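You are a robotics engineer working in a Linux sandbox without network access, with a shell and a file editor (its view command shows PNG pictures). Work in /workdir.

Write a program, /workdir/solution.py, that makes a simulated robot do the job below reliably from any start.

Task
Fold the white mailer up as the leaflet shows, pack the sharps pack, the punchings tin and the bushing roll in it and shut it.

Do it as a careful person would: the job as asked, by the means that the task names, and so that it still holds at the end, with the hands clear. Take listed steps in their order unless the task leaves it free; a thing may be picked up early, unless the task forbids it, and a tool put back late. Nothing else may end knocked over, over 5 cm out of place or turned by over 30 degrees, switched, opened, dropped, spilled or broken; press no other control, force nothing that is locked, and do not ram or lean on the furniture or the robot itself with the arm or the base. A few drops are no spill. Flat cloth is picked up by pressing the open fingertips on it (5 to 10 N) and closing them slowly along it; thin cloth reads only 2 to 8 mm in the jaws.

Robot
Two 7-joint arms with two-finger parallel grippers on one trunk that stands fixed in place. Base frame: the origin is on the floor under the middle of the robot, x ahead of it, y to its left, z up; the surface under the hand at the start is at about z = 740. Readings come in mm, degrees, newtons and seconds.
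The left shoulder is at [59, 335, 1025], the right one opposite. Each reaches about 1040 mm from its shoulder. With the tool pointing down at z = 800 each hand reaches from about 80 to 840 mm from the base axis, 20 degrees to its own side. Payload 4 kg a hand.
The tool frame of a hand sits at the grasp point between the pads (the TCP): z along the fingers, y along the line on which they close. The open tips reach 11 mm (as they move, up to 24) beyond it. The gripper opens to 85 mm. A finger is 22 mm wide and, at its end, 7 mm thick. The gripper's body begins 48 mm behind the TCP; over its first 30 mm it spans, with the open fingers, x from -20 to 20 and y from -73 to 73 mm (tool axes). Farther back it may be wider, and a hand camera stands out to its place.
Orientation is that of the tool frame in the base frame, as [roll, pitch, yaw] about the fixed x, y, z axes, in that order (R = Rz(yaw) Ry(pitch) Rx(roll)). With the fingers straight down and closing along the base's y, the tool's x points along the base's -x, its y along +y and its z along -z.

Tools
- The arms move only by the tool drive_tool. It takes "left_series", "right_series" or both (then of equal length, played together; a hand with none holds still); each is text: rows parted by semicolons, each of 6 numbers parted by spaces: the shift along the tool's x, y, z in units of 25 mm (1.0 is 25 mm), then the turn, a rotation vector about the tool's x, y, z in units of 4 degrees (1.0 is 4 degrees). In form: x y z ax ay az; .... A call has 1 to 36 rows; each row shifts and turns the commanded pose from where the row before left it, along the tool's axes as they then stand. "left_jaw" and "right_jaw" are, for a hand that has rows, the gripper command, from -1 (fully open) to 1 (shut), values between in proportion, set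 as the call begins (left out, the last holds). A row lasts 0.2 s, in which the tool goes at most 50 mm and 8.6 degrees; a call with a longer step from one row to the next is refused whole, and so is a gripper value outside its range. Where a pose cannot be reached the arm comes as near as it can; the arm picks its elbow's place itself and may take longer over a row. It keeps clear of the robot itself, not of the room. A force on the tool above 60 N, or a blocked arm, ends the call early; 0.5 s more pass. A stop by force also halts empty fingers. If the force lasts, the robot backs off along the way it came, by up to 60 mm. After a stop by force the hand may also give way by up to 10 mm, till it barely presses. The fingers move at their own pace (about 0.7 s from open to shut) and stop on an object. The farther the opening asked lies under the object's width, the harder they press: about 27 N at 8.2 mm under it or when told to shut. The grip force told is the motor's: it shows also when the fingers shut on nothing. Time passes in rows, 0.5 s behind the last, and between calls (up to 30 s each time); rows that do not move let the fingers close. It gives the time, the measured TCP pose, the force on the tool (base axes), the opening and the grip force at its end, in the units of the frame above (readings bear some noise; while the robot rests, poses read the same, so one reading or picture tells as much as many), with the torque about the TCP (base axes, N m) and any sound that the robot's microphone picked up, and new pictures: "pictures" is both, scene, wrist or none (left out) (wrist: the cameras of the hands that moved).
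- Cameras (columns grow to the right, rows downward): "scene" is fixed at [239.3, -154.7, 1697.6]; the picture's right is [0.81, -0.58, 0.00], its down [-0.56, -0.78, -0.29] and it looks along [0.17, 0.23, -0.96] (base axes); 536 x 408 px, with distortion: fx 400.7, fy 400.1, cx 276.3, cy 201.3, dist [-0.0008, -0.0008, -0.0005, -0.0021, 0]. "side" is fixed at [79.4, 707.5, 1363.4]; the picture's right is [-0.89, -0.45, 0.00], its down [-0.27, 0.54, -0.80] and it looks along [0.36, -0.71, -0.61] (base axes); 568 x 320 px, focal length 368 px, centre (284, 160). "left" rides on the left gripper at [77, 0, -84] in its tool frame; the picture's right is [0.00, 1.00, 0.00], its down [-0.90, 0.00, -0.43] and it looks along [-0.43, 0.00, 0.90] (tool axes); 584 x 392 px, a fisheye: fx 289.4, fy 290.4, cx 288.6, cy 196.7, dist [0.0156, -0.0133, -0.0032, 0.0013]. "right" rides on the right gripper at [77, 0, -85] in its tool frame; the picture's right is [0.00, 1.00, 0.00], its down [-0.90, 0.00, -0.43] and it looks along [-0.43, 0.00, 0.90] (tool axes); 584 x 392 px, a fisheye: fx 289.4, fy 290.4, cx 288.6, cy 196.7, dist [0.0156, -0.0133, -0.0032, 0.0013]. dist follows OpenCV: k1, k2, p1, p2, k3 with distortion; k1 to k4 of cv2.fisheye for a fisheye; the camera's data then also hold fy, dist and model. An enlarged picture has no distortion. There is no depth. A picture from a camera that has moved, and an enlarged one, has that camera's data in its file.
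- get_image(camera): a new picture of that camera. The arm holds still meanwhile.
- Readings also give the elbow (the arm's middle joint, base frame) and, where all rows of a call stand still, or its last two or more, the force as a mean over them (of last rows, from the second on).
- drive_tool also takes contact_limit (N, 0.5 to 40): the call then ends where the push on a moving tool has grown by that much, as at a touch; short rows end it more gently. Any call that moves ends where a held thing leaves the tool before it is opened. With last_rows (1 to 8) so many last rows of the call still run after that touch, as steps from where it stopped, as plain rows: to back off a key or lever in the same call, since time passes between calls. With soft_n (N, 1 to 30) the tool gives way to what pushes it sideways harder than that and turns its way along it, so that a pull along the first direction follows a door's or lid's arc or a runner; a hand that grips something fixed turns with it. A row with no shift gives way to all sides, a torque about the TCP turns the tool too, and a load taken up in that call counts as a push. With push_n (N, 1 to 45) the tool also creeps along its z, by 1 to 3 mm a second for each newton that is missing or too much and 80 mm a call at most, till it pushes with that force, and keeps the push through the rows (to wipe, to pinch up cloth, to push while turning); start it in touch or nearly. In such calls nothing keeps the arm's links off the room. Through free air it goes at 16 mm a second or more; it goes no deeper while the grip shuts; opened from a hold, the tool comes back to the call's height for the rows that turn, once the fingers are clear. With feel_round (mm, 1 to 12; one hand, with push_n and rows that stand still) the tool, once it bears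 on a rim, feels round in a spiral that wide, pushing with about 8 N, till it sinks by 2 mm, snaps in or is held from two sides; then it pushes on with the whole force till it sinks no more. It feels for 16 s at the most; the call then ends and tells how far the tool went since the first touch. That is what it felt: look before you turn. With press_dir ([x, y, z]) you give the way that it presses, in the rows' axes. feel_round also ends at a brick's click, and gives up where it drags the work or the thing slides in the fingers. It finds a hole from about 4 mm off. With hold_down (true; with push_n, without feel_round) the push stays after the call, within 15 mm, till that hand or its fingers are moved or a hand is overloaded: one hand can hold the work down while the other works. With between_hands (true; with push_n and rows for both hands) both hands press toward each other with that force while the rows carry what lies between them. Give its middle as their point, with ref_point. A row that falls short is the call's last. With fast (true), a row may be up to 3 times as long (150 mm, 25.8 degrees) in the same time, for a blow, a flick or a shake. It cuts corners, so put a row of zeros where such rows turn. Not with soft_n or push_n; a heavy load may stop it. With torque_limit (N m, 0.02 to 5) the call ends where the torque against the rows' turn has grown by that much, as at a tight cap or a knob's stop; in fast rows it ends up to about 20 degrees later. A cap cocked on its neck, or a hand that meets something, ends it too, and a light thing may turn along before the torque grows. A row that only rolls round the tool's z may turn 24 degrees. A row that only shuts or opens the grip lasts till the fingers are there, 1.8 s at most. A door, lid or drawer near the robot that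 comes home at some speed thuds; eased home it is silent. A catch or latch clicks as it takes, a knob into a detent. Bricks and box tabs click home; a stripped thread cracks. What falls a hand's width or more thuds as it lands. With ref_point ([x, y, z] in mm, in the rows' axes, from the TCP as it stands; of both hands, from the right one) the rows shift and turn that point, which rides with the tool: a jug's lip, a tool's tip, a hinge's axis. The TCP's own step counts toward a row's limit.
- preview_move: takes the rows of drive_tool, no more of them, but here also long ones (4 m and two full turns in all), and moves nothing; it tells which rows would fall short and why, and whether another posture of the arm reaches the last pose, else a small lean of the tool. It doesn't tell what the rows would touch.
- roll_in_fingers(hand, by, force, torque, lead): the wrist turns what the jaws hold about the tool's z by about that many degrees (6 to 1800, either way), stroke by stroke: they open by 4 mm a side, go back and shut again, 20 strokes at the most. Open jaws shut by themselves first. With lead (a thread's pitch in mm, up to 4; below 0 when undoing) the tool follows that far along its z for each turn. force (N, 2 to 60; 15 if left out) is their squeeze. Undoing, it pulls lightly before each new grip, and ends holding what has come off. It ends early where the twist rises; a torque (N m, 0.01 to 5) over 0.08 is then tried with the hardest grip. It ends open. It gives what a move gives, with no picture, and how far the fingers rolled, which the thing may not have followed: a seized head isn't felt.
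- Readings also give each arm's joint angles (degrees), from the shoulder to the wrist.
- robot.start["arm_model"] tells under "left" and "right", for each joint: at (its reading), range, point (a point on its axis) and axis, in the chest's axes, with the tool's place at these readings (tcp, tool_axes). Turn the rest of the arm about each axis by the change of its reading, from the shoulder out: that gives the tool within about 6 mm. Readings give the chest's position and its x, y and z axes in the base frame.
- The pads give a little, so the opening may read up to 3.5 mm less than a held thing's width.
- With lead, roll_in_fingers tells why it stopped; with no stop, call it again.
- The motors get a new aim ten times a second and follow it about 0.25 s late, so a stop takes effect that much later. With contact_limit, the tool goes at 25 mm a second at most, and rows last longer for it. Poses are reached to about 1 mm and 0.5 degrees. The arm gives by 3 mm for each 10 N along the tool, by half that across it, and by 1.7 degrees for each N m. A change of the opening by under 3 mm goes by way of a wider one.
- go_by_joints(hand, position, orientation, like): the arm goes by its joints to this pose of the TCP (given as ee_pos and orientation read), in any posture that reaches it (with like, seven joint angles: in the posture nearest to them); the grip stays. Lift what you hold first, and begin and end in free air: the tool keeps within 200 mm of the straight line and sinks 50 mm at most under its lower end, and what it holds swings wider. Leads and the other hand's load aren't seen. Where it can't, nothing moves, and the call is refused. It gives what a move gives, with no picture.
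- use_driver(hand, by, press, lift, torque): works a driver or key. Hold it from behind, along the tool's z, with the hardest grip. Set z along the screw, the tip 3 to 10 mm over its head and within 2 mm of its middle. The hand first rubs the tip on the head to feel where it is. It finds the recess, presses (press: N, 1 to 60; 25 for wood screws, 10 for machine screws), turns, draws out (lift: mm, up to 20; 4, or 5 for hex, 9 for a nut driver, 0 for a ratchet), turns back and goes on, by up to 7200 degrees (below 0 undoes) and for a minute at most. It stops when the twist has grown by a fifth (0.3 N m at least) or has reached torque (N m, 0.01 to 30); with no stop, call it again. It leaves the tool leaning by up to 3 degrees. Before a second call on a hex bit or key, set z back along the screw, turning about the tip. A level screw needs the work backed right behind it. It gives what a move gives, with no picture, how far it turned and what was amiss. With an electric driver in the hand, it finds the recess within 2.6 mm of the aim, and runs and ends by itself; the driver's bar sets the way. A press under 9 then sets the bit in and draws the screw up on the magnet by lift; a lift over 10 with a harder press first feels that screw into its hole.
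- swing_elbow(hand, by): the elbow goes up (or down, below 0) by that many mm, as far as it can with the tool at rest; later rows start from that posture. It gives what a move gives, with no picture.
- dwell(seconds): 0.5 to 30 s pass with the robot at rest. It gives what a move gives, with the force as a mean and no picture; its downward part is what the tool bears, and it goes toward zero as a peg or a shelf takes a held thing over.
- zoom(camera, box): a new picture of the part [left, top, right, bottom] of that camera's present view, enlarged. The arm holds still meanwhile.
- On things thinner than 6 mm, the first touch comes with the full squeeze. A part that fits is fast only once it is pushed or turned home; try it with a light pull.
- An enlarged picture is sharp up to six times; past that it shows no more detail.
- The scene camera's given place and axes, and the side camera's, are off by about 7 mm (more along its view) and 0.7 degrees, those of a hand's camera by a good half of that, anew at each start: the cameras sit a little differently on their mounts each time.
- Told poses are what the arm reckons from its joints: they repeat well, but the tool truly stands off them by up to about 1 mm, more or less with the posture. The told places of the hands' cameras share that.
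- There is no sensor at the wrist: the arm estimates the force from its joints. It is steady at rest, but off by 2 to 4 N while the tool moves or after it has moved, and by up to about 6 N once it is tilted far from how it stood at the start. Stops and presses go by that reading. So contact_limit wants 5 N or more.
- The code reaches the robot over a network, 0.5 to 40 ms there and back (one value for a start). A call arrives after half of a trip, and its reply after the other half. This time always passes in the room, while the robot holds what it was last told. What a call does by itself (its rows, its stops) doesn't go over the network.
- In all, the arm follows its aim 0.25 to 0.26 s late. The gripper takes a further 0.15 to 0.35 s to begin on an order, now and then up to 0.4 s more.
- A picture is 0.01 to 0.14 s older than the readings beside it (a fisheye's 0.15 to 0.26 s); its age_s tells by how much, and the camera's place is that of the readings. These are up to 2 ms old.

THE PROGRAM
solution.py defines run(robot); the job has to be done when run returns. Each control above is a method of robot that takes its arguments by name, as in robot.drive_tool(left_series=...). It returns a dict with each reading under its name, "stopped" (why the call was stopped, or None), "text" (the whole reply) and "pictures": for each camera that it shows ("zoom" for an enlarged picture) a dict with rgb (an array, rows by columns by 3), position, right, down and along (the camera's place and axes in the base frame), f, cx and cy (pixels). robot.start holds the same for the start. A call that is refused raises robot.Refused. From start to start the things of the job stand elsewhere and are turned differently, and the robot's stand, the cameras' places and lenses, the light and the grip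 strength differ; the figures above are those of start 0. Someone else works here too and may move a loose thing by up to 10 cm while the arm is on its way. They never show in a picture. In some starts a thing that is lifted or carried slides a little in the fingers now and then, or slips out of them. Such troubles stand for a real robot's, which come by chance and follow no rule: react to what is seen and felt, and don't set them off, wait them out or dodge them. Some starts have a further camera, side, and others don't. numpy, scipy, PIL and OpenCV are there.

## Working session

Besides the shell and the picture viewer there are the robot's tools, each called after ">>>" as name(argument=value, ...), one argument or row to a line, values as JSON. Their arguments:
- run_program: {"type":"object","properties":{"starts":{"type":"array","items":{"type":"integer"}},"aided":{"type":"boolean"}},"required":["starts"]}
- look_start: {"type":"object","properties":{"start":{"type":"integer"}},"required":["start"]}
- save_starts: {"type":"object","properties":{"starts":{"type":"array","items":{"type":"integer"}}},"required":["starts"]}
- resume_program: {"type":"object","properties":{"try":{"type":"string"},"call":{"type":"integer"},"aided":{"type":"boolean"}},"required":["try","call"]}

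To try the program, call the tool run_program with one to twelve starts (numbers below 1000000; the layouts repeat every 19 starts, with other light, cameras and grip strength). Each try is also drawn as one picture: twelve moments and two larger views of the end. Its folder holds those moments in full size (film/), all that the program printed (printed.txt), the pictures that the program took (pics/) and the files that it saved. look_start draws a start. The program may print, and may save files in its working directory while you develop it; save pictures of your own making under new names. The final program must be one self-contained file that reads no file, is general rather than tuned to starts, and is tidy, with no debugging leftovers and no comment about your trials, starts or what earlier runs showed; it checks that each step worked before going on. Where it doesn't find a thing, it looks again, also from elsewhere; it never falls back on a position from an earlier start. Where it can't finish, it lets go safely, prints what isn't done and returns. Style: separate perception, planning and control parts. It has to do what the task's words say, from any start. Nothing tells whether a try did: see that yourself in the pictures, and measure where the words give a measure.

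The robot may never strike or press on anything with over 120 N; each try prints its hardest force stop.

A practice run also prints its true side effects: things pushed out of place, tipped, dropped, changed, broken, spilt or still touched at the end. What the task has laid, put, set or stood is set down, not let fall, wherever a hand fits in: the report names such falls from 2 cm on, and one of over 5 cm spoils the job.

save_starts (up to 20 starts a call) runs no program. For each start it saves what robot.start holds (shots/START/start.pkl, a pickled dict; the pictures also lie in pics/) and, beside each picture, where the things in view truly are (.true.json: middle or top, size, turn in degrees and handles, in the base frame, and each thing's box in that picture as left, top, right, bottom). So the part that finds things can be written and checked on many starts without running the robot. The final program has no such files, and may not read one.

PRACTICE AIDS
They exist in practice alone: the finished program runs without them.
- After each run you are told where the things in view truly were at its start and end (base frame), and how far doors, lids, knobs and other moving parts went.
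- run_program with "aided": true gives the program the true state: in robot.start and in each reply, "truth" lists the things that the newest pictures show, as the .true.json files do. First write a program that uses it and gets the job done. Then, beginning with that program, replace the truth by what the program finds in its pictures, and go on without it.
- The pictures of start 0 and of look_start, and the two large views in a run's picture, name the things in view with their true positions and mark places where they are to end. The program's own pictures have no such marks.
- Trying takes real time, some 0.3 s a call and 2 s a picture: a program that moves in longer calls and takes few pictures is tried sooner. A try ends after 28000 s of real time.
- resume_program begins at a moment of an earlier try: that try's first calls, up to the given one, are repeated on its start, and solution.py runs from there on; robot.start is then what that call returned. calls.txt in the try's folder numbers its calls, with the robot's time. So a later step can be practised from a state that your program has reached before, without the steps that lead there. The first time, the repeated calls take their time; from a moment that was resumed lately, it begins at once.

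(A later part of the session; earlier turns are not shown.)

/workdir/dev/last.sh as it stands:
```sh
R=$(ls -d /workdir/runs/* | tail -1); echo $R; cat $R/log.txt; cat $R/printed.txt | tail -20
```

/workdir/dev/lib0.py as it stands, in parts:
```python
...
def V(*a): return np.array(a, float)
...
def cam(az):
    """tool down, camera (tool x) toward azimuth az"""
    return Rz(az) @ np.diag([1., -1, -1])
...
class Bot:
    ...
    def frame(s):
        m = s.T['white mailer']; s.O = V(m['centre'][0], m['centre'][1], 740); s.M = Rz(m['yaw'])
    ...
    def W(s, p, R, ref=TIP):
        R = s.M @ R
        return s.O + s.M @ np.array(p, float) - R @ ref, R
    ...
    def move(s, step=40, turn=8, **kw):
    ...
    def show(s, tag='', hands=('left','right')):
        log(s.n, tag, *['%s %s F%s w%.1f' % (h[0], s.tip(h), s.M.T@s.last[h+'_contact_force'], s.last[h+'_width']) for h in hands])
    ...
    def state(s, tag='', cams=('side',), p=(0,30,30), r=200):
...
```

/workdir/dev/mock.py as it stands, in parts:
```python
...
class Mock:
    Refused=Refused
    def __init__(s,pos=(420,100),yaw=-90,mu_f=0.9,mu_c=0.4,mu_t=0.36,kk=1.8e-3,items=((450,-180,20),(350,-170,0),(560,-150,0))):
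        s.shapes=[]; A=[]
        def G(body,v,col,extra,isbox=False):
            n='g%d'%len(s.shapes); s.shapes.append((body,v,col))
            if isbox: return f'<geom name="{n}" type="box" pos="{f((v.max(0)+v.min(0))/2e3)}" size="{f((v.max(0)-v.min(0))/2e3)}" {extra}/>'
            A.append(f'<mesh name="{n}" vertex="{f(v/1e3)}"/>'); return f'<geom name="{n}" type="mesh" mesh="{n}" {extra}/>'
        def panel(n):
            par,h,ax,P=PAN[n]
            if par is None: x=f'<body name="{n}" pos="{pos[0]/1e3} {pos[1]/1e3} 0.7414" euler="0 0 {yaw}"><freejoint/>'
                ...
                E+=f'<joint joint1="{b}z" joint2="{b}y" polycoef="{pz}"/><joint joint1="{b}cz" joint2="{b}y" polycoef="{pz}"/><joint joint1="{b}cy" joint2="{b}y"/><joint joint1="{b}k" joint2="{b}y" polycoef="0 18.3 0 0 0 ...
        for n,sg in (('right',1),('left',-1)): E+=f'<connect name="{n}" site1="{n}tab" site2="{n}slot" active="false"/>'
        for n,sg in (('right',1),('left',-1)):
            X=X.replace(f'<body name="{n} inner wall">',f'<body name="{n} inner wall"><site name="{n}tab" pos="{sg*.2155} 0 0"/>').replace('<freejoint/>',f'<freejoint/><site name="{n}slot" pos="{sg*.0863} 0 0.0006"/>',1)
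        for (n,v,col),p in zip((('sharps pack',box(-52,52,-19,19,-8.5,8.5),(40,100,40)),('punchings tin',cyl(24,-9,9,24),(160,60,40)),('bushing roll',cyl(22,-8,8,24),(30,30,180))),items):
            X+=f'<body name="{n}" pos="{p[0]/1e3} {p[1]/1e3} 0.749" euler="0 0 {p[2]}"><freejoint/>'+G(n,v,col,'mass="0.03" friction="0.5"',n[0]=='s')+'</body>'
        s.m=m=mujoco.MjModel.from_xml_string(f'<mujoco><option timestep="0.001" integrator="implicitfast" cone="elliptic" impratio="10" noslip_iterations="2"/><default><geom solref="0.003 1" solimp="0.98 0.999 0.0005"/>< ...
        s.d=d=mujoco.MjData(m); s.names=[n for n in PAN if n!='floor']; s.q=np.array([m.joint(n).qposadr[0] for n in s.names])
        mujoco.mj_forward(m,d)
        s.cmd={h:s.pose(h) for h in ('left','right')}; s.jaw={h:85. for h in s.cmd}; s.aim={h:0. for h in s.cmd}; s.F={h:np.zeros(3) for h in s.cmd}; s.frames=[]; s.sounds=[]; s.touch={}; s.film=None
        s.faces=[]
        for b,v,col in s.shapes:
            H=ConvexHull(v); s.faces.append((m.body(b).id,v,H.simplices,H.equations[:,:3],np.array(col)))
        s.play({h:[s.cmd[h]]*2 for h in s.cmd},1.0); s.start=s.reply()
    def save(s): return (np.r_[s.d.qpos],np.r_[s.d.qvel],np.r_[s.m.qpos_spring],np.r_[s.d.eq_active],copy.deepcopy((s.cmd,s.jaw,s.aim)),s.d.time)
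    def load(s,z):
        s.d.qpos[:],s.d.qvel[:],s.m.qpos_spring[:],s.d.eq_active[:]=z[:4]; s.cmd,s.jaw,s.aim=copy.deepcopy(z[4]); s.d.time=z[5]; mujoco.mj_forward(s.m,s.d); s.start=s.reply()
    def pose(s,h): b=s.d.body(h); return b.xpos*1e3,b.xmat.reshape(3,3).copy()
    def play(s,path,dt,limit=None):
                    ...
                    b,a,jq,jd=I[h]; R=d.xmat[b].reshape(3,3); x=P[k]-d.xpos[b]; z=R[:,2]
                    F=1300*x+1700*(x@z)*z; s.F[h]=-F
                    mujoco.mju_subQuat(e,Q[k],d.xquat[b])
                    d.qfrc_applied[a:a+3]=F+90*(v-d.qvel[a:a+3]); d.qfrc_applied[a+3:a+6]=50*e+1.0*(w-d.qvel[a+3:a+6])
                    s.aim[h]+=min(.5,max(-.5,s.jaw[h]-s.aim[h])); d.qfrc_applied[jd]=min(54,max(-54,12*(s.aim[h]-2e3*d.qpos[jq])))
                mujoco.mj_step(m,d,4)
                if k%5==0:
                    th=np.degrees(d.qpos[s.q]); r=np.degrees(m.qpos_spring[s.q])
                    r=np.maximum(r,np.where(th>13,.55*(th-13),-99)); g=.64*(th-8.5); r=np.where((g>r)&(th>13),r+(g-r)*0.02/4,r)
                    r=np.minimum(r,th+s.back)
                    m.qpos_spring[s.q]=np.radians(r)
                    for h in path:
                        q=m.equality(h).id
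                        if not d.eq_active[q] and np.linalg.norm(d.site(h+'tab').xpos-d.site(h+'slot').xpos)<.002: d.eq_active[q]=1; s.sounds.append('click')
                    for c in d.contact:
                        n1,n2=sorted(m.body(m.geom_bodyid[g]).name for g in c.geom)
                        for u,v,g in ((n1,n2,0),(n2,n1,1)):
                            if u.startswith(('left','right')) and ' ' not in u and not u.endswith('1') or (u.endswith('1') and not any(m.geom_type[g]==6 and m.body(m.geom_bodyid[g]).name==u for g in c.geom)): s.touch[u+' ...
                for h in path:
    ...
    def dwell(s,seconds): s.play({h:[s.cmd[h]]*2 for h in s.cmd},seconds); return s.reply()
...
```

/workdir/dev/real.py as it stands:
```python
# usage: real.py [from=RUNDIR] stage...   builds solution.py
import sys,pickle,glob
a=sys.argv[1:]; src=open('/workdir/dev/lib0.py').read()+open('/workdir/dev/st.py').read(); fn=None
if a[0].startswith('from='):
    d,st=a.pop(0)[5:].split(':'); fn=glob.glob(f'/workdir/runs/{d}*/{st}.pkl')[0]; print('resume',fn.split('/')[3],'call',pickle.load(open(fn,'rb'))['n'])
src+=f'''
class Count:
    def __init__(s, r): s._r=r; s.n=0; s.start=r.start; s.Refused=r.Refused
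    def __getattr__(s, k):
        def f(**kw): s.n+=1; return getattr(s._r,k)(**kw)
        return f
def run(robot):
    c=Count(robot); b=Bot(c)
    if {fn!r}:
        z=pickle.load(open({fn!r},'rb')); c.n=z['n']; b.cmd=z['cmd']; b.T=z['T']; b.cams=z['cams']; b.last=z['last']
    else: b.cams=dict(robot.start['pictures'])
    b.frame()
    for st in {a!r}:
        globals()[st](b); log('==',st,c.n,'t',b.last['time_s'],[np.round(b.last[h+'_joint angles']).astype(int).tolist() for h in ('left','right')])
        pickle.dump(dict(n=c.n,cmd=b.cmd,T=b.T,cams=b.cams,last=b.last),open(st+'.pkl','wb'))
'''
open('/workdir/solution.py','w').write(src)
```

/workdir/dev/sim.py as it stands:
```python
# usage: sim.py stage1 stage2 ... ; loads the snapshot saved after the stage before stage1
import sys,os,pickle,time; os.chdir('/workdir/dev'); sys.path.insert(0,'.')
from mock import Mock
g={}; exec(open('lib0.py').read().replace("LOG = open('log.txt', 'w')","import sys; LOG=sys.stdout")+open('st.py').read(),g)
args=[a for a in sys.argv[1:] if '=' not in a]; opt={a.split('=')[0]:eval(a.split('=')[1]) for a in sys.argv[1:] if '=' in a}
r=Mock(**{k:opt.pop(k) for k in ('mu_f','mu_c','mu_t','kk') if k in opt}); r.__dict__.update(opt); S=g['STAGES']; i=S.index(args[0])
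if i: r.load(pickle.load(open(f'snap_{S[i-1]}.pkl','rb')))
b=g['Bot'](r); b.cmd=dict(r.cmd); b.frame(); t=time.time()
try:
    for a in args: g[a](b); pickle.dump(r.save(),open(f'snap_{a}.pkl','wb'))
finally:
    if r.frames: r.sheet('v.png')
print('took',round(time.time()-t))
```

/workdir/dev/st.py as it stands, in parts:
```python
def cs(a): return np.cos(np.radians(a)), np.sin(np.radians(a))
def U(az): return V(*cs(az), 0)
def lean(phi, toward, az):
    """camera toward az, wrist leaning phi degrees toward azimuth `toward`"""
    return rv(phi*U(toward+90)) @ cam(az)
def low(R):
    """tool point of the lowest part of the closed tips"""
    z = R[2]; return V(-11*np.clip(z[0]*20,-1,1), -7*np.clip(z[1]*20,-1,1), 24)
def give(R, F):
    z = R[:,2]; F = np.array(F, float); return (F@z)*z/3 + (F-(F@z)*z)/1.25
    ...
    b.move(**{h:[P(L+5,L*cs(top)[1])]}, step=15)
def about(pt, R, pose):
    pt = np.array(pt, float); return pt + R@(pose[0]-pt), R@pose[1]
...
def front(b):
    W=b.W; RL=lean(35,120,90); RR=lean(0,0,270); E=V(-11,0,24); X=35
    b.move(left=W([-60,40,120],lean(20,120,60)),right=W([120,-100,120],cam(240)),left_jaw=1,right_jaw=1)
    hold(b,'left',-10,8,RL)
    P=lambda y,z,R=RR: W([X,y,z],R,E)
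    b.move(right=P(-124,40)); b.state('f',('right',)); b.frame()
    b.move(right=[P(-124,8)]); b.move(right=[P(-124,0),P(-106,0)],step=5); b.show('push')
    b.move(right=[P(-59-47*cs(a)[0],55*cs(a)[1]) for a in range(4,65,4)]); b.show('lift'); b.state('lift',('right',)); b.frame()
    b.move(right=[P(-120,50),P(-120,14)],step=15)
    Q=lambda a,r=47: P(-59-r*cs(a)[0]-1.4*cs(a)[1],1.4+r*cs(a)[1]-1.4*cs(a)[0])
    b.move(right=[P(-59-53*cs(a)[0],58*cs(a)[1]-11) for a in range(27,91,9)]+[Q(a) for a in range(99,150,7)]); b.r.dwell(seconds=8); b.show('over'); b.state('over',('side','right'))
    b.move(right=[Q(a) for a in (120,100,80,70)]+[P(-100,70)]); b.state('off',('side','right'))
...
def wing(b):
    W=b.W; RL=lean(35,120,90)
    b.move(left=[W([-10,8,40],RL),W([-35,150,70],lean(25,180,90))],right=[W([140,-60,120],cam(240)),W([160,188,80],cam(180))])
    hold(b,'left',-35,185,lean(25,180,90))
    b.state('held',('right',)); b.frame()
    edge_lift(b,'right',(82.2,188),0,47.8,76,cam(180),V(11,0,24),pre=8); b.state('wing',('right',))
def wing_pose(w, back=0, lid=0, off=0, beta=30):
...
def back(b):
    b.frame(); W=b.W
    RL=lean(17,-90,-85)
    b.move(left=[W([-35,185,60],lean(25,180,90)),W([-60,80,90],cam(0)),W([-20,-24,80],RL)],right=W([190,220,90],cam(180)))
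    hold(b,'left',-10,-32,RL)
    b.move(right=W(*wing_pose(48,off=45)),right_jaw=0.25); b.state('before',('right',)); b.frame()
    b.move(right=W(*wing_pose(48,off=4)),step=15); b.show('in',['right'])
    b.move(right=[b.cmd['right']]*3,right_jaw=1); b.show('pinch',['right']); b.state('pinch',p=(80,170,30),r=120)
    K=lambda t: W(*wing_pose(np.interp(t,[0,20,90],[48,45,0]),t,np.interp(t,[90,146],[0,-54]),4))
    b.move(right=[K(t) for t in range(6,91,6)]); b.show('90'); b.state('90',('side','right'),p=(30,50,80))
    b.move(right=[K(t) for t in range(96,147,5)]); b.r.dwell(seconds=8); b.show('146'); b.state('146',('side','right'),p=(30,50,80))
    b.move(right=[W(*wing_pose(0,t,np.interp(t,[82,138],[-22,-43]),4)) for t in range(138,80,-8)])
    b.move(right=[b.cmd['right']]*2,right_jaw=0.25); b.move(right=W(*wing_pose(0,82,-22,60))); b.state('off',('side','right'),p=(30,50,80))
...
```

>>> resume_program(
  try="013_start1",
  call=2,
  aided=true,
)

```text
start 1: the program ran to its end; ended at 64 s after 60 calls; force stops 0; side effects: spares mailer is still touched; picture: runs/014_start1/film.png
truly, at the start (base frame, mm): white mailer middle [436.0, 151.0, 741.0], turned -84.0 degrees; sharps pack middle [722.0, -103.0, 748.0], turned 150.0 degrees; white mailer inside top [440.0, 151.0, 743.0], turned -84.0 degrees; punchings tin middle [446.0, -136.0, 749.0], turned -146.0 degrees; bushing roll middle [598.0, -12.0, 748.0], turned -139.0 degrees; white mailer left back ear middle [509.0, 275.0, 741.0], turned to 0.0 degrees (shut 90.0, open 0.0); white mailer back wall middle [523.0, 160.0, 741.0], turned to -0.0 degrees (shut 90.0, open 0.0); white mailer left outer wall middle [422.0, 273.0, 741.0], turned to -0.0 degrees (shut 90.0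, open 0.0); white mailer left lid wing middle [599.0, 272.0, 741.0], turned to 0.0 degrees (shut 90.0, open 0.0); white mailer left wall top middle [419.0, 305.0, 741.0], turned to 0.0 degrees (shut 90.0, open 0.0); white mailer lid middle [609.0, 170.0, 741.0], turned to -0.0 degrees (shut 90.0, open 0.0); white mailer left inner wall middle [416.0, 336.0, 741.0], turned to 0.0 degrees (shut 90.0, open 0.0); care kit case middle [517.0, -295.0, 754.0], turned -90.0 degrees; white mailer left front ear middle [337.0, 257.0, 741.0], turned to -0.0 degrees (shut 90.0, open 0.0); white mailer front wall middle [348.0, 141.0, 741.0], turned to 0.0 degrees (shut 90.0, open 0.0); white mailer right back ear middle [534.0, 45.0, 741.0], turned to 0.0 degrees (shut 90.0, open 0.0)
truly, at the end (base frame, mm): white mailer middle [440.0, 151.0, 741.0], turned -84.0 degrees; sharps pack middle [722.0, -103.0, 748.0], turned 150.0 degrees; white mailer inside top [444.0, 152.0, 743.0], turned -84.0 degrees; punchings tin middle [446.0, -136.0, 749.0], turned -146.0 degrees; bushing roll middle [598.0, -12.0, 748.0], turned -139.0 degrees; white mailer front wall middle [352.0, 142.0, 741.0], turned to 0.0 degrees (shut 90.0, open 0.0); white mailer back wall middle [527.0, 161.0, 742.0], turned to 0.1 degrees (shut 90.0, open 0.0); white mailer right front ear middle [366.0, 27.0, 742.0], turned to 0.0 degrees (shut 90.0, open 0.0); white mailer right outer wall middle [453.0, 29.0, 742.0], turned to 0.6 degrees (shut 90.0, open 0.0); white mailer left outer wall middle [426.0, 273.0, 742.0], turned to 0.5 degrees (shut 90.0, open 0.0); white mailer right back ear middle [538.0, 45.0, 742.0], turned to 0.0 degrees (shut 90.0, open 0.0); white mailer left back ear middle [513.0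, 276.0, 742.0], turned to 0.0 degrees (shut 90.0, open 0.0); white mailer left front ear middle [341.0, 257.0, 742.0], turned to 0.0 degrees (shut 90.0, open 0.0); white mailer right wall top middle [456.0, -3.0, 742.0], turned to -0.0 degrees (shut 90.0, open 0.0); white mailer left wall top middle [423.0, 305.0, 742.0], turned to -0.0 degrees (shut 90.0, open 0.0); white mailer lid middle [613.0, 170.0, 742.0], turned to -0.2 degrees (shut 90.0, open 0.0)
truly, parts that move: white mailer left back ear turns from 90 (shut) to 0 (open) degrees: 0 at the start, 0 to 0 on the way, 0 at the end; white mailer back wall turns from 90 (shut) to 0 (open) degrees: -0 at the start, -0 to 0.1 on the way, 0.1 at the end; white mailer left outer wall turns from 90 (shut) to 0 (open) degrees: -0 at the start, -0 to 0.5 on the way, 0.5 at the end; white mailer left lid wing turns from 90 (shut) to 0 (open) degrees: 0 at the start, 0 to 0 on the way, 0 at the end; white mailer left wall top turns from 90 (shut) to 0 (open) degrees: 0 at the start, 0 to 0 on the way, -0 at the end; white mailer lid turns from 90 (shut) to 0 (open) degrees: -0 at the start, -0.2 to -0 on the way, -0.2 at the end; white mailer left inner wall turns from 90 (shut) to 0 (open) degrees: 0 at the start, 0 to 0 on the way, 0 at the end; white mailer left front ear turns from 90 (shut) to 0 (open) degrees: -0 at the start, -0 to -0 on the way, 0 at the end
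```

```bash
cd /workdir && sh dev/last.sh
```

```text
/workdir/runs/014_start1
2 free l [ 6.   5.2 17. ] F[0.6 0.1 2.2] w0.0 r [  24.7 -136.9   11.9] F[-0.7 -1.6 -1.5] w0.0
3 free l [ 6.2  6.  11.4] F[ 0.5 -1.   2. ] w0.0 r [  24.8 -137.    11.7] F[-1.1 -1.4 -1. ] w0.0
4 z0 l [6.1 5.9 6.9] F[-0.5 -1.2  5.9] w0.0 r [  24.8 -137.    11.7] F[-0.9 -0.7 -1.4] w0.0
5 z-5 l [6.1 6.  6.5] F[-1.9 -3.3 15.4] w0.0 r [  24.8 -137.1   11.8] F[-1.3 -0.3 -1.1] w0.0
6 z-10 l [6.2 6.2 6.3] F[-3.2 -5.1 26.5] w0.0 r [  24.7 -137.3   11.8] F[-1.1 -0.1 -1.6] w0.0
7 z-14 l [6.2 6.2 6.2] F[-4.3 -6.7 35.4] w0.0 r [  24.7 -137.4   11.9] F[-0.8  0.3 -2.1] w0.0
8 y11 l [6.3 6.2 6.1] F[-3.2 -1.1 33.1] w0.0 r [  24.7 -137.3   11.8] F[-0.8  0.3 -1.7] w0.0
9 y7 l [6.1 5.8 6.1] F[-2.8  4.3 31.6] w0.0 r [  24.8 -137.2   11.8] F[-0.5  0.5 -1.7] w0.0
10 # f  [436.0, 151.0, 741.0] -84.0 0 
12 push (4, 0, 4) l [6.1 5.8 6.1] F[-2.4  4.4 31.7] w0.0 r [  24.9 -128.3    1.5] F[-0.1 -6.1  0.2] w0.0
13 lift l [6.1 5.8 6.1] F[-2.3  4.4 31.6] w0.0 r [  24.9 -123.7   11.6] F[-1.1 -0.3 -1. ] w0.0
14 # lift  [436.0, 151.0, 741.0] -84.0 0 
17 push (6, 0, 4) l [6.2 5.7 6.1] F[-2.4  4.6 31.5] w0.0 r [  24.8 -128.5    0.7] F[ 1.4 -9.3  2.3] w0.0
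18 lift l [6.2 5.7 6.1] F[-2.2  4.6 31.8] w0.0 r [  25.  -127.8    9.6] F[ 0.8 -7.3 -3.1] w0.0
19 # lift  [436.0, 151.0, 741.0] -84.0 0 F=9
22 push (8, 0, 4) l [6.2 5.7 6.1] F[-2.5  4.3 31.7] w0.0 r [  24.2 -128.4    0.9] F[  1.8 -11.    2.2] w0.0
23 lift l [6.2 5.7 6.1] F[-2.3  4.4 31.7] w0.0 r [  24.2 -127.7    9.8] F[  0.4 -10.7  -4. ] w0.0
24 # lift  [436.0, 151.0, 741.0] -84.0 0 F=9
27 push (8, 0, 1) l [6.2 5.7 6.1] F[-2.8  4.2 31.8] w0.0 r [  24.3 -128.5    1. ] F[  2.9 -10.9   1.8] w0.0
28 lift l [6.2 5.7 6.1] F[-2.9  4.2 31.8] w0.0 r [  24.2 -127.6    9.4] F[ 0.3 -9.8 -3.5] w0.0
29 # lift  [436.0, 151.0, 741.0] -84.0 0 F=8
32 push (8, -2, 4) l [6.2 5.7 6.1] F[-3.1  4.7 31.5] w0.0 r [  24.1 -128.5   -0.1] F[  1.8 -12.2   4.6] w0.0
33 lift l [6.3 5.7 6.1] F[-2.9  4.5 31.7] w0.0 r [  23.9 -127.6    9.2] F[ -1.2 -10.   -3.5] w0.0
34 # lift  [436.0, 151.0, 741.0] -84.0 0 F=9
37 push (10, 0, 4) l [6.3 5.7 6.1] F[-3.1  4.8 31.6] w0.0 r [  24.3 -128.3    1.1] F[  2.7 -12.8   4.4] w0.0
38 lift l [6.3 5.7 6.1] F[-3.   4.7 31.5] w0.0 r [  24.2 -127.5    9.5] F[  0.8 -12.8  -3.4] w0.0
39 # lift  [436.0, 151.0, 741.0] -84.0 0 F=8
42 push (12, 0, 4) l [6.3 5.7 6. ] F[-3.   4.4 30.8] w0.0 r [  24.1 -128.4    1.3] F[  3.  -17.5   3. ] w0.0
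43 lift l [6.3 5.8 6. ] F[-2.7  4.5 30.9] w0.0 r [  24.3 -127.3    9.6] F[  0.3 -16.1  -2.7] w0.0
44 # lift  [436.0, 151.0, 741.0] -84.0 0 F=8
47 push (12, 1.2, 4) l [6.3 5.8 6. ] F[-3.   4.2 31.5] w0.0 r [  24.4 -128.3    2.6] F[  1.2 -16.1   3.3] w0.0
48 lift l [6.3 5.8 6. ] F[-2.9  4.5 31.4] w0.0 r [  24.7 -127.5    9.3] F[  1.6 -15.3  -2.9] w0.0
49 # lift  [436.0, 151.0, 741.0] -84.0 0 F=7
52 push (15, 0, 4) l [6.4 5.8 6. ] F[-3.2  4.6 31.6] w0.0 r [  24.5 -128.3    1. ] F[  3.4 -18.2   5.9] w0.0
53 lift l [6.3 5.9 6. ] F[-3.2  4.9 31.2] w0.0 r [  24.7 -127.     9.4] F[  1.9 -16.6  -2. ] w0.0
54 # lift  [436.0, 151.0, 741.0] -84.0 0 F=8
57 push (19, 0, 12) l [6.7 7.6 6. ] F[-3.5  6.2 30. ] w0.0 r [  24.2 -124.3    1. ] F[  2.6 -17.8   5.6] w0.0
58 lift l [6.7 7.6 6. ] F[-3.3  6.4 30. ] w0.0 r [  24.4 -123.4    9.6] F[  1.2 -17.6  -2.6] w0.0
59 # lift  [440.0, 151.0, 741.0] -84.0 0 F=9
== x1 62 t 64.0 [[2, 50, -15, 95, -10, 52, -13], [33, 57, -49, 92, 50, 55, 86]]
```

```bash
cd /workdir
python - <<'E'
import re
s=open('dev/st.py').read()
i=s.index('def give'); j=s.index('def about')
s=s[:i]+'''def force(b,h): return b.M.T@b.last[h+'_contact_force']
def shift(b,h,d): return b.cmd[h][0]+b.M@np.array(d,float), b.cmd[h][1]
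def hold(b, h, x, y, R, f=36, pre=(0,0), z=70):
    b.move(**{h:[b.W([x,y,z],R,low(R)), b.W([x,y,7],R,low(R))], h+'_jaw':1}); b.F0=F0=force(b,h)
    b.move(**{h:shift(b,h,[0,0,-4.2-f/2.6])}, step=6)
    for i in range(3):
        e=force(b,h)-F0-V(-pre[0],-pre[1],f)
        if np.abs(e/[1.5,1.5,4]).max()<1: break
        b.move(**{h:shift(b,h,e/[1.5,1.5,2.6])}, step=6)
    b.show('hold',[h])
def edge_lift(b, h, hinge, out, L, top, R, ref, pre=11):
    u = U(out); P = lambda r,z: b.W(V(*hinge,0)+u*r+V(0,0,z), R, ref)
    b.move(**{h:[P(L+7,40),P(L+7,8)], h+'_jaw':1})
    b.move(**{h:[P(L+6,-.3),P(L,-.7),P(L-pre,-1.8)]}, step=6); b.show('push',[h])
    b.move(**{h:[P((L-pre)*cs(a)[0],(L-pre/3)*cs(a)[1]) for a in range(4,top+1,4)]}); b.show('lifted',[h])
    b.move(**{h:[P(L+5,L*cs(top)[1]-3)]}, step=15)
'''+s[j:]
s=s.replace("hold(b,'left',-10,8,RL)","hold(b,'left',0,15,RL,pre=(0,-4))").replace("RL=lean(35,120,90); RR=lean(0,0,270); E=V(-11,0,24); X=35","RL=lean(30,120,90); RR=lean(0,0,270); E=V(-11,0,24); X=25")
i=s.index("    b.move(right=[P(-124,8)]); b.move(right=[P(-124,0)"); j=s.index("    Q=lambda a,r=47")
s=s[:i]+"    edge_lift(b,'right',(X,-59),-90,57.8,64,RR,E); b.state('lift',('right',)); b.frame()\n    b.move(right=[P(-121,14)],step=15)\n"+s[j:]
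s=s.replace("W=b.W; RL=lean(35,120,90)\n    b.move(left=[W([-10,8,40],RL)","W=b.W; RL=lean(30,120,90)\n    b.move(left=[W([0,8,40],RL)")
s=s[:s.index('def x1')]
open('dev/st.py','w').write(s)
E
python dev/real.py from=013:home front rev
```

```text
resume 013_start1 call 2
```

>>> resume_program(
  try="013_start1",
  call=2,
  aided=true,
)

```text
start 1: the program ran to its end; ended at 64 s after 41 calls; force stops 0; side effects: spares mailer is still touched; picture: runs/015_start1/film.png
truly, at the start (base frame, mm): white mailer middle [436.0, 151.0, 741.0], turned -84.0 degrees; sharps pack middle [722.0, -103.0, 748.0], turned 150.0 degrees; white mailer inside top [440.0, 151.0, 743.0], turned -84.0 degrees; punchings tin middle [446.0, -136.0, 749.0], turned -146.0 degrees; bushing roll middle [598.0, -12.0, 748.0], turned -139.0 degrees; white mailer left back ear middle [509.0, 275.0, 741.0], turned to 0.0 degrees (shut 90.0, open 0.0); white mailer back wall middle [523.0, 160.0, 741.0], turned to -0.0 degrees (shut 90.0, open 0.0); white mailer left outer wall middle [422.0, 273.0, 741.0], turned to -0.0 degrees (shut 90.0, open 0.0); white mailer left lid wing middle [599.0, 272.0, 741.0], turned to 0.0 degrees (shut 90.0, open 0.0); white mailer left wall top middle [419.0, 305.0, 741.0], turned to 0.0 degrees (shut 90.0, open 0.0); white mailer lid middle [609.0, 170.0, 741.0], turned to -0.0 degrees (shut 90.0, open 0.0); white mailer left inner wall middle [416.0, 336.0, 741.0], turned to 0.0 degrees (shut 90.0, open 0.0); care kit case middle [517.0, -295.0, 754.0], turned -90.0 degrees; white mailer left front ear middle [337.0, 257.0, 741.0], turned to -0.0 degrees (shut 90.0, open 0.0); white mailer front wall middle [348.0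, 141.0, 741.0], turned to 0.0 degrees (shut 90.0, open 0.0); white mailer right back ear middle [534.0, 45.0, 741.0], turned to 0.0 degrees (shut 90.0, open 0.0)
truly, at the end (base frame, mm): white mailer middle [436.0, 151.0, 741.0], turned -84.0 degrees; sharps pack middle [722.0, -103.0, 748.0], turned 150.0 degrees; white mailer inside top [440.0, 151.0, 743.0], turned -84.0 degrees; punchings tin middle [446.0, -136.0, 749.0], turned -146.0 degrees; bushing roll middle [598.0, -12.0, 748.0], turned -139.0 degrees; white mailer back wall middle [523.0, 160.0, 741.0], turned to 0.0 degrees (shut 90.0, open 0.0); white mailer front wall middle [356.0, 142.0, 761.0], turned to 42.0 degrees (shut 90.0, open 0.0); white mailer right front ear middle [368.0, 27.0, 759.0], turned to -2.9 degrees (shut 90.0, open 0.0); white mailer right outer wall middle [449.0, 29.0, 742.0], turned to 0.0 degrees (shut 90.0, open 0.0); white mailer left outer wall middle [422.0, 273.0, 741.0], turned to 0.0 degrees (shut 90.0, open 0.0); white mailer left back ear middle [509.0, 276.0, 742.0], turned to 0.0 degrees (shut 90.0, open 0.0); white mailer right back ear middle [534.0, 45.0, 742.0], turned to 0.0 degrees (shut 90.0, open 0.0); white mailer right wall top middle [452.0, -3.0, 742.0], turned to -0.0 degrees (shut 90.0, open 0.0); white mailer left front ear middle [343.0, 258.0, 759.0], turned to -2.9 degrees (shut 90.0, open 0.0); white mailer left wall top middle [419.0, 305.0, 742.0], turned to -0.0 degrees (shut 90.0, open 0.0); white mailer lid middle [609.0, 170.0, 742.0], turned to -0.0 degrees (shut 90.0, open 0.0)
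truly, parts that move: white mailer left back ear turns from 90 (shut) to 0 (open) degrees: 0 at the start, 0 to 0 on the way, 0 at the end; white mailer back wall turns from 90 (shut) to 0 (open) degrees: -0 at the start, -0 to -0 on the way, 0 at the end; white mailer left outer wall turns from 90 (shut) to 0 (open) degrees: -0 at the start, -0 to -0 on the way, 0 at the end; white mailer left lid wing turns from 90 (shut) to 0 (open) degrees: 0 at the start, 0 to 0 on the way, 0 at the end; white mailer left wall top turns from 90 (shut) to 0 (open) degrees: 0 at the start, 0 to 0 on the way, -0 at the end; white mailer lid turns from 90 (shut) to 0 (open) degrees: -0 at the start, -0 to -0 on the way, -0 at the end; white mailer left inner wall turns from 90 (shut) to 0 (open) degrees: 0 at the start, 0 to 0 on the way, 0 at the end; white mailer left front ear turns from 90 (shut) to 0 (open) degrees: -0 at the start, -17 to -0 on the way, -2.9 at the end
```

```bash
cd /workdir && sh dev/last.sh; tail -3 runs/015*/calls.txt
```

```text
/workdir/runs/015_start1
5 hold l [5.9 6.  7. ] F[ 1.   4.5 33.6] w0.0
7 # f  [436.0, 151.0, 741.0] -84.0 0 
9 push r [  24.5 -128.7    0.4] F[  3.9 -16.3   5.5] w0.0
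10 lifted r [ 24.1 -96.6  52.6] F[ 2.7 -8.8  6.1] w0.0
12 # lift  [436.0, 151.0, 741.0] -84.0 0 F=29
14 over l [5.8 6.1 7. ] F[ 0.8  4.2 35.6] w0.0 r [ 24.6 -35.9  31.8] F[ 1.8 -9.2  7.9] w0.0
16 # over  [436.0, 151.0, 741.0] -84.0 0 F=142 LFe=-17 RFe=-17
19 # off  [436.0, 151.0, 741.0] -84.0 0 F=84 LFe=-4 RFe=-4
== front 22 t 42.1 [[0, 53, -16, 91, -11, 57, -10], [30, 54, -54, 87, 46, 64, 92]]
21 rev r [ 44.9 -64.4  49.6] F[-0.9  2.2 -0.6] w0.0
22 # rev  [436.0, 151.0, 741.0] -84.0 0 F=70 LFe=-4 RFe=-4
24 # rest  [436.0, 151.0, 741.0] -84.0 0 F=70 LFe=-4 RFe=-4
25 rev r [ 45.1 -72.3  45.9] F[-0.5  2.   0.4] w0.0
26 # rev  [436.0, 151.0, 741.0] -84.0 0 F=60 LFe=-4 RFe=-4
28 # rest  [436.0, 151.0, 741.0] -84.0 0 F=67 LFe=-4 RFe=-4
29 rev r [ 44.7 -79.3  41.3] F[0.2 3.2 0.8] w0.0
30 # rev  [436.0, 151.0, 741.0] -84.0 0 F=51 LFe=-4 RFe=-4
32 # rest  [436.0, 151.0, 741.0] -84.0 0 F=67 LFe=-4 RFe=-4
33 rev r [ 45.  -88.9  31.8] F[-1.3  2.   0.6] w0.0
34 # rev  [436.0, 151.0, 741.0] -84.0 0 F=36 LFe=-3 RFe=-3
36 # rest  [436.0, 151.0, 741.0] -84.0 0 F=62 LFe=-3 RFe=-3
37 rev r [ 44.4 -96.7  16.4] F[0.2 1.6 1.2] w0.0
38 # rev  [436.0, 151.0, 741.0] -84.0 0 F=16
40 # rest  [436.0, 151.0, 741.0] -84.0 0 F=42 LFe=-3 RFe=-3
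== rev 43 t 64.2 [[0, 53, -16, 91, -11, 57, -10], [26, 58, -52, 81, 47, 65, 101]]
41 61.8 s get_image
42 64.2 s drive_tool
43 64.2 s get_image
```

```bash
cd /workdir && cat >> dev/st.py <<'E'
def x1(b):
    W=b.W; RR=cam(270); X=35
    QI=lambda a,r=50: W([X,-59-r*cs(a)[0]+1.4*cs(a)[1],1.4+r*cs(a)[1]+1.4*cs(a)[0]],RR,V(11,0,24))
    QO=lambda a,r=48: W([X,-59-r*cs(a)[0]-1.4*cs(a)[1],1.4+r*cs(a)[1]-1.4*cs(a)[0]],RR,V(-11,0,24))
    S=lambda t: b.state(t,('right',))
    def out(a):
        b.move(right=[QI(95,70),QI(95)]+[QI(t) for t in np.linspace(90,a,5)]); S('out')
        b.move(right=[QI(t) for t in np.linspace(a,95,4)]+[QI(95,70)]); S('rest')
    def inn(a,d=0):
        b.move(right=[QO(70,75),QO(55,70),QO(55)]+[QO(t) for t in np.linspace(60,a,9)]); b.show('',['right']); S('in')
        if d: b.r.dwell(seconds=d); b.move(right=[b.cmd['right']]); b.show('',['right'])
        b.move(right=[QO(t) for t in np.linspace(a,55,8)]+[QO(55,70),QO(70,75)]); S('rest')
    S('0'); b.r.dwell(seconds=10); S('10s')
    out(76); inn(100); out(55); inn(90); inn(115); inn(148); inn(160); inn(160,20); b.r.dwell(seconds=10); S('10s'); out(70); inn(100)
E
python dev/real.py from=015:front x1
```

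```text
resume 015_start1 call 22
```

>>> resume_program(
  try="015_start1",
  call=22,
  aided=true,
)

```text
start 1: the program ran to its end; ended at 136 s after 47 calls; force stops 0; side effects: spares mailer is still touched; picture: runs/016_start1/film.png
truly, at the start (base frame, mm): white mailer middle [436.0, 151.0, 741.0], turned -84.0 degrees; sharps pack middle [722.0, -103.0, 748.0], turned 150.0 degrees; white mailer inside top [440.0, 151.0, 743.0], turned -84.0 degrees; punchings tin middle [446.0, -136.0, 749.0], turned -146.0 degrees; bushing roll middle [598.0, -12.0, 748.0], turned -139.0 degrees; white mailer left back ear middle [509.0, 275.0, 741.0], turned to 0.0 degrees (shut 90.0, open 0.0); white mailer back wall middle [523.0, 160.0, 741.0], turned to -0.0 degrees (shut 90.0, open 0.0); white mailer left outer wall middle [422.0, 273.0, 741.0], turned to -0.0 degrees (shut 90.0, open 0.0); white mailer left lid wing middle [599.0, 272.0, 741.0], turned to 0.0 degrees (shut 90.0, open 0.0); white mailer left wall top middle [419.0, 305.0, 741.0], turned to 0.0 degrees (shut 90.0, open 0.0); white mailer lid middle [609.0, 170.0, 741.0], turned to -0.0 degrees (shut 90.0, open 0.0); white mailer left inner wall middle [416.0, 336.0, 741.0], turned to 0.0 degrees (shut 90.0, open 0.0); care kit case middle [517.0, -295.0, 754.0], turned -90.0 degrees; white mailer left front ear middle [337.0, 257.0, 741.0], turned to -0.0 degrees (shut 90.0, open 0.0); white mailer front wall middle [348.0, 141.0, 741.0], turned to 0.0 degrees (shut 90.0, open 0.0); white mailer right back ear middle [534.0, 45.0, 741.0], turned to 0.0 degrees (shut 90.0, open 0.0)
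truly, at the end (base frame, mm): white mailer middle [435.0, 151.0, 741.0], turned -84.0 degrees; sharps pack middle [722.0, -103.0, 748.0], turned 150.0 degrees; white mailer inside top [439.0, 151.0, 743.0], turned -84.0 degrees; punchings tin middle [446.0, -136.0, 749.0], turned -146.0 degrees; bushing roll middle [598.0, -12.0, 748.0], turned -139.0 degrees; white mailer front wall middle [378.0, 145.0, 770.0], turned to 93.2 degrees (shut 90.0, open 0.0); white mailer back wall middle [523.0, 160.0, 742.0], turned to 0.2 degrees (shut 90.0, open 0.0); white mailer right front ear middle [376.0, 32.0, 770.0], turned to -33.8 degrees (shut 90.0, open 0.0); white mailer left outer wall middle [422.0, 273.0, 742.0], turned to 0.0 degrees (shut 90.0, open 0.0); white mailer right outer wall middle [448.0, 29.0, 742.0], turned to 0.0 degrees (shut 90.0, open 0.0); white mailer left back ear middle [509.0, 276.0, 742.0], turned to 0.0 degrees (shut 90.0, open 0.0); white mailer right back ear middle [534.0, 45.0, 742.0], turned to 0.0 degrees (shut 90.0, open 0.0); white mailer left front ear middle [352.0, 254.0, 770.0], turned to -34.0 degrees (shut 90.0, open 0.0); white mailer left wall top middle [419.0, 305.0, 742.0], turned to -0.0 degrees (shut 90.0, open 0.0); white mailer right wall top middle [452.0, -3.0, 742.0], turned to -0.0 degrees (shut 90.0, open 0.0); white mailer lid middle [609.0, 170.0, 742.0], turned to -0.0 degrees (shut 90.0, open 0.0)
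truly, parts that move: white mailer left back ear turns from 90 (shut) to 0 (open) degrees: 0 at the start, 0 to 0 on the way, 0 at the end; white mailer back wall turns from 90 (shut) to 0 (open) degrees: -0 at the start, -0 to 0.2 on the way, 0.2 at the end; white mailer left outer wall turns from 90 (shut) to 0 (open) degrees: -0 at the start, -0 to -0 on the way, 0 at the end; white mailer left lid wing turns from 90 (shut) to 0 (open) degrees: 0 at the start, 0 to 0 on the way, 0 at the end; white mailer left wall top turns from 90 (shut) to 0 (open) degrees: 0 at the start, 0 to 0 on the way, -0 at the end; white mailer lid turns from 90 (shut) to 0 (open) degrees: -0 at the start, -0 to -0 on the way, -0 at the end; white mailer left inner wall turns from 90 (shut) to 0 (open) degrees: 0 at the start, 0 to 0 on the way, 0 at the end; white mailer left front ear turns from 90 (shut) to 0 (open) degrees: -0 at the start, -61.7 to -0 on the way, -34 at the end
```

```bash
cd /workdir && sh dev/last.sh | sed 's/\[436.0, 151.0, 741.0\] -84.0 0//'
```

```text
/workdir/runs/016_start1
1 # 0   F=84 LFe=-4 RFe=-4
2 # 10s   F=84 LFe=-4 RFe=-4
4 # out   F=76 LFe=-4 RFe=-4
6 # rest   F=76 LFe=-4 RFe=-4
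7  r [ 35.1 -63.5  49.2] F[-2.1 -1.8  0.7] w0.0
8 # in   F=100 LFe=-4 RFe=-4
10 # rest   F=84 LFe=-4 RFe=-4
12 # out   F=56 LFe=-4 RFe=-4
14 # rest   F=67 LFe=-4 RFe=-4
15  r [ 35.2 -72.5  50.5] F[-0.3 -2.3 -0.2] w0.0
16 # in   F=90 LFe=-4 RFe=-4
18 # rest   F=84 LFe=-4 RFe=-4
19  r [ 34.7 -52.1  46.2] F[-1.3 -2.8  1.7] w0.0
20 # in   F=114 LFe=-4 RFe=-4
22 # rest   F=84 LFe=-4 RFe=-4
23  r [ 34.7 -33.4  32.3] F[ 1.4 -7.3  8.2] w0.0
24 # in   F=142 LFe=-14 RFe=-14
26 # rest   F=84 LFe=-5 RFe=-5
27  r [ 34.6 -30.1  28.9] F[  4.5 -11.1  18. ] w0.0
28 # in   F=147 LFe=-26 RFe=-26
30 # rest   F=86 LFe=-14 RFe=-14
31  r [ 34.7 -29.4  27.7] F[  5.  -10.1  16.9] w0.0
32 # in   F=149 LFe=-32 RFe=-32
33  r [ 34.6 -26.5  22.5] F[ 0.8 -4.1  7.3] w0.0
35 # rest   F=93 LFe=-34 RFe=-34
36 # 10s   F=93 LFe=-34 RFe=-34
38 # out  [435.0, 151.0, 742.0] -84.0 0 F=79 LFe=-34 RFe=-34
40 # rest  [435.0, 151.0, 741.0] -84.0 0 F=80 LFe=-34 RFe=-34
41  r [ 34.3 -63.3  49.2] F[-0.3 -1.7  0.3] w0.0
42 # in  [435.0, 151.0, 741.0] -84.0 0 F=101 LFe=-34 RFe=-34
44 # rest  [435.0, 151.0, 741.0] -84.0 0 F=93 LFe=-34 RFe=-34
== x1 69 t 136.2 [[0, 53, -16, 91, -11, 57, -10], [28, 54, -54, 86, 46, 64, 94]]
```

```bash
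cd /workdir
python - <<'E'
s=open('dev/mock.py').read()
i=s.index("                    r=np.maximum(r,np.where(th>13"); j=s.index("                    m.qpos_spring[s.q]=np.radians(r)")
s=s[:i]+'''                    sg=np.where(th>=0,1,-1); a=abs(th); r=r*sg; fr=np.clip((a-13)*.15,0,8.5)
                    r=np.maximum(r,np.where(a>13,.56*(a-13)-fr,-99)); g=.635*(a-8.5)-fr; r=np.where((g>r)&(a>13),r+(g-r)*0.02/3,r)
                    r=np.clip(r,a-99,a+34.5)*sg; r=np.where(a<13,np.clip(r,th-34.5,th+34.5),r)
                    m.dof_frictionloss[s.q-1]=np.maximum(m.dof_frictionloss[s.q-1],np.radians(fr)*s.kj)
'''+s[j:]
s=s.replace("        mujoco.mj_forward(m,d)\n        s.cmd=","        s.kj=np.array([m.joint(n).stiffness[0] for n in s.names]); mujoco.mj_forward(m,d)\n        s.cmd=")
s=s.replace("s.jaw,s.aim)),s.d.time)","s.jaw,s.aim)),s.d.time,np.r_[s.m.dof_frictionloss])").replace("s.d.time=z[5];","s.d.time=z[5]; s.m.dof_frictionloss[:]=z[6];").replace("mu_t=0.36","mu_t=0.42")
open('dev/mock.py','w').write(s)
s=open('dev/st.py').read()
s=s.replace("range(99,150,7)","range(99,160,7)").replace("range(96,147,5)","range(96,157,5)").replace("[90,146],[0,-54]","[90,156],[0,-64]")
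s=s.replace("hold(b,'left',-35,185,lean(25,180,90))","hold(b,'left',-25,185,lean(25,180,90),pre=(4,0))").replace("V(11,0,24),pre=8)","V(11,0,24),pre=10)")
open('dev/st.py','w').write(s)
E
python dev/sim.py home front wing back | grep '#'; python dev/real.py from=013:home front wing back
```

```text
5 # f t10 [419.1, 99.7, 741.4] -90.0 0 
9 # lift t18 [418.4, 99.7, 741.4] -89.9 0 F=28
11 # over t31 [418.6, 98.3, 741.4] -89.7 0 F=141 LFe=-4 RFe=-5
12 # off t32 [418.5, 98.4, 741.4] -89.7 0 F=83
16 # held t38 [419.5, 99.5, 741.4] -89.8 0 F=83
20 # wing t46 [419.4, 99.5, 741.4] -89.8 0 F=82 Rw=35
25 # before t58 [419.7, 99.8, 741.4] -89.7 0 F=81 Rw=35
27 # pinch t60 [419.7, 99.8, 741.4] -89.8 0 F=81 Rw=48
28 # 90 t64 [419.5, 99.9, 741.4] -89.8 0 F=80 B=86 lid=5
29 # 146 t75 [418.9, 103.5, 741.4] -89.5 0 F=77 B=140 lid=-48 LBe=-6 RBe=-7
32 # off t79 [418.6, 102.5, 741.4] -89.9 0 F=74 B=70 lid=-18 Rw=18
resume 013_start1 call 2
```

>>> resume_program(
  try="013_start1",
  call=2,
  aided=true,
)

```text
start 1: the program ran to its end; ended at 95 s after 54 calls; force stops 0; side effects: spares mailer is still touched; picture: runs/017_start1/film.png
truly, at the start (base frame, mm): white mailer middle [436.0, 151.0, 741.0], turned -84.0 degrees; sharps pack middle [722.0, -103.0, 748.0], turned 150.0 degrees; white mailer inside top [440.0, 151.0, 743.0], turned -84.0 degrees; punchings tin middle [446.0, -136.0, 749.0], turned -146.0 degrees; bushing roll middle [598.0, -12.0, 748.0], turned -139.0 degrees; white mailer left back ear middle [509.0, 275.0, 741.0], turned to 0.0 degrees (shut 90.0, open 0.0); white mailer back wall middle [523.0, 160.0, 741.0], turned to -0.0 degrees (shut 90.0, open 0.0); white mailer left outer wall middle [422.0, 273.0,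 741.0], turned to -0.0 degrees (shut 90.0, open 0.0); white mailer left lid wing middle [599.0, 272.0, 741.0], turned to 0.0 degrees (shut 90.0, open 0.0); white mailer left wall top middle [419.0, 305.0, 741.0], turned to 0.0 degrees (shut 90.0, open 0.0); white mailer lid middle [609.0, 170.0, 741.0], turned to -0.0 degrees (shut 90.0, open 0.0); white mailer left inner wall middle [416.0, 336.0, 741.0], turned to 0.0 degrees (shut 90.0, open 0.0); care kit case middle [517.0, -295.0, 754.0], turned -90.0 degrees; white mailer left front ear middle [337.0, 257.0, 741.0], turned to -0.0 degrees (shut 90.0, open 0.0); white mailer front wall middle [348.0, 141.0, 741.0], turned to 0.0 degrees (shut 90.0, open 0.0); white mailer right back ear middle [534.0, 45.0, 741.0], turned to 0.0 degrees (shut 90.0, open 0.0)
truly, at the end (base frame, mm): white mailer middle [430.0, 154.0, 741.0], turned -84.0 degrees; sharps pack middle [722.0, -103.0, 748.0], turned 150.0 degrees; white mailer inside top [434.0, 154.0, 743.0], turned -84.0 degrees; punchings tin middle [446.0, -136.0, 749.0], turned -146.0 degrees; bushing roll middle [598.0, -12.0, 748.0], turned -139.0 degrees; white mailer front wall middle [370.0, 147.0, 770.0], turned to 86.9 degrees (shut 90.0, open 0.0); white mailer back wall middle [518.0, 163.0, 741.0], turned to -0.0 degrees (shut 90.0, open 0.0); white mailer left front ear middle [352.0, 261.0, 769.0], turned to -13.4 degrees (shut 90.0, open 0.0); white mailer left outer wall middle [417.0, 275.0, 742.0], turned to 0.1 degrees (shut 90.0, open 0.0); white mailer right front ear middle [377.0, 32.0, 769.0], turned to -13.4 degrees (shut 90.0, open 0.0); white mailer right outer wall middle [444.0, 32.0, 742.0], turned to 0.0 degrees (shut 90.0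, open 0.0); white mailer left wall top middle [414.0, 308.0, 742.0], turned to -0.0 degrees (shut 90.0, open 0.0); white mailer left back ear middle [504.0, 278.0, 742.0], turned to 0.1 degrees (shut 90.0, open 0.0); white mailer right wall top middle [447.0, 0.0, 742.0], turned to -0.0 degrees (shut 90.0, open 0.0); white mailer right back ear middle [529.0, 48.0, 742.0], turned to 0.1 degrees (shut 90.0, open 0.0); white mailer left inner wall middle [410.0, 339.0, 742.0], turned to -0.0 degrees (shut 90.0, open 0.0)
truly, parts that move: white mailer left back ear turns from 90 (shut) to 0 (open) degrees: 0 at the start, 0 to 0.1 on the way, 0.1 at the end; white mailer back wall turns from 90 (shut) to 0 (open) degrees: -0 at the start, -0 to -0 on the way, -0 at the end; white mailer left outer wall turns from 90 (shut) to 0 (open) degrees: -0 at the start, -0 to 0.1 on the way, 0.1 at the end; white mailer left lid wing turns from 90 (shut) to 0 (open) degrees: 0 at the start, 0 to 0.3 on the way, 0.3 at the end; white mailer left wall top turns from 90 (shut) to 0 (open) degrees: 0 at the start, 0 to 0 on the way, -0 at the end; white mailer lid turns from 90 (shut) to 0 (open) degrees: -0 at the start, -0 to -0 on the way, 0 at the end; white mailer left inner wall turns from 90 (shut) to 0 (open) degrees: 0 at the start, 0 to 0 on the way, -0 at the end; white mailer left front ear turns from 90 (shut) to 0 (open) degrees: -0 at the start, -30.7 to -0 on the way, -13.4 at the end
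```

```bash
cd /workdir && sh dev/last.sh
```

```text
/workdir/runs/017_start1
5 hold l [5.9 6.  7. ] F[ 1.   4.5 33.6] w0.0
7 # f  [436.0, 151.0, 741.0] -84.0 0 
9 push r [  24.4 -128.7    0.4] F[  2.5 -16.8   4.8] w0.0
10 lifted r [ 24.  -96.7  52.5] F[ 2.8 -8.8  6.2] w0.0
12 # lift  [436.0, 151.0, 741.0] -84.0 0 F=29
14 over l [5.8 6.1 7. ] F[ 0.9  4.4 35.5] w0.0 r [ 24.7 -34.1  29.6] F[  3.3 -10.7  13.8] w0.0
16 # over  [436.0, 151.0, 741.0] -84.0 0 F=148 LFe=-31 RFe=-31
19 # off  [436.0, 151.0, 741.0] -84.0 0 F=87 LFe=-13 RFe=-13
== front 22 t 42.3 [[0, 53, -16, 91, -11, 57, -10], [30, 53, -54, 87, 46, 64, 92]]
25 hold l [-18.2 186.1   2.7] F[-3.7 -2.  35.1] w0.0
26 # held  [434.0, 153.0, 742.0] -84.0 0 
28 push r [141.9 188.4  -0.2] F[13.9 -5.9  5.8] w0.0
29 lifted r [105.1 188.8  48. ] F[ 4.4 -0.7  8.3] w0.0
31 # wing  [434.0, 153.0, 742.0] -84.0 0 Rw=36
== wing 34 t 59.5 [[-12, 55, -21, 86, -14, 38, 5], [22, 68, -33, 42, 31, 76, 52]]
36 hold l [ -6.4 -21.3   5.4] F[-1.4 -1.4 36.5] w0.0
   !! None ['right hand out of reach, approached as far as the arm can: row 3 (row 3: joint 4 at its end (1 is at the shoulder); short by 7.0 mm and 8.0 degrees)']
38 # before  [430.0, 154.0, 741.0] -84.0 0 F=87 LFe=-13 RFe=-13 Rw=36
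39 in r [184.3 207.1  35.9] F[0.  0.3 0.9] w31.9
40 pinch r [183.1 206.1  36.4] F[-0.6  1.1  0.1] w0.0
41 # pinch  [430.0, 154.0, 741.0] -84.0 0 F=87 LFe=-13 RFe=-13 Rw=36
42 90 l [ -5.  -17.4   5.4] F[-2.  -0.7 36.7] w0.0 r [298.6 125.2  51.7] F[-2.1  0.5 -1.2] w0.0
44 # 90  [430.0, 154.0, 741.0] -84.0 0 F=87 LFe=-13 RFe=-13
45 146 l [ -5.  -17.4   5.4] F[-1.7 -0.7 36.2] w0.0 r [333.  132.1   8.9] F[-1.4 -8.5 18.9] w0.0
47 # 146  [430.0, 154.0, 741.0] -84.0 0 F=87 LFe=-13 RFe=-13
52 # off  [430.0, 154.0, 741.0] -84.0 0 F=87 LFe=-13 RFe=-13
== back 56 t 94.7 [[19, 38, -23, 132, 95, 26, 41], [5, 80, -52, 12, 24, 114, 133]]
```

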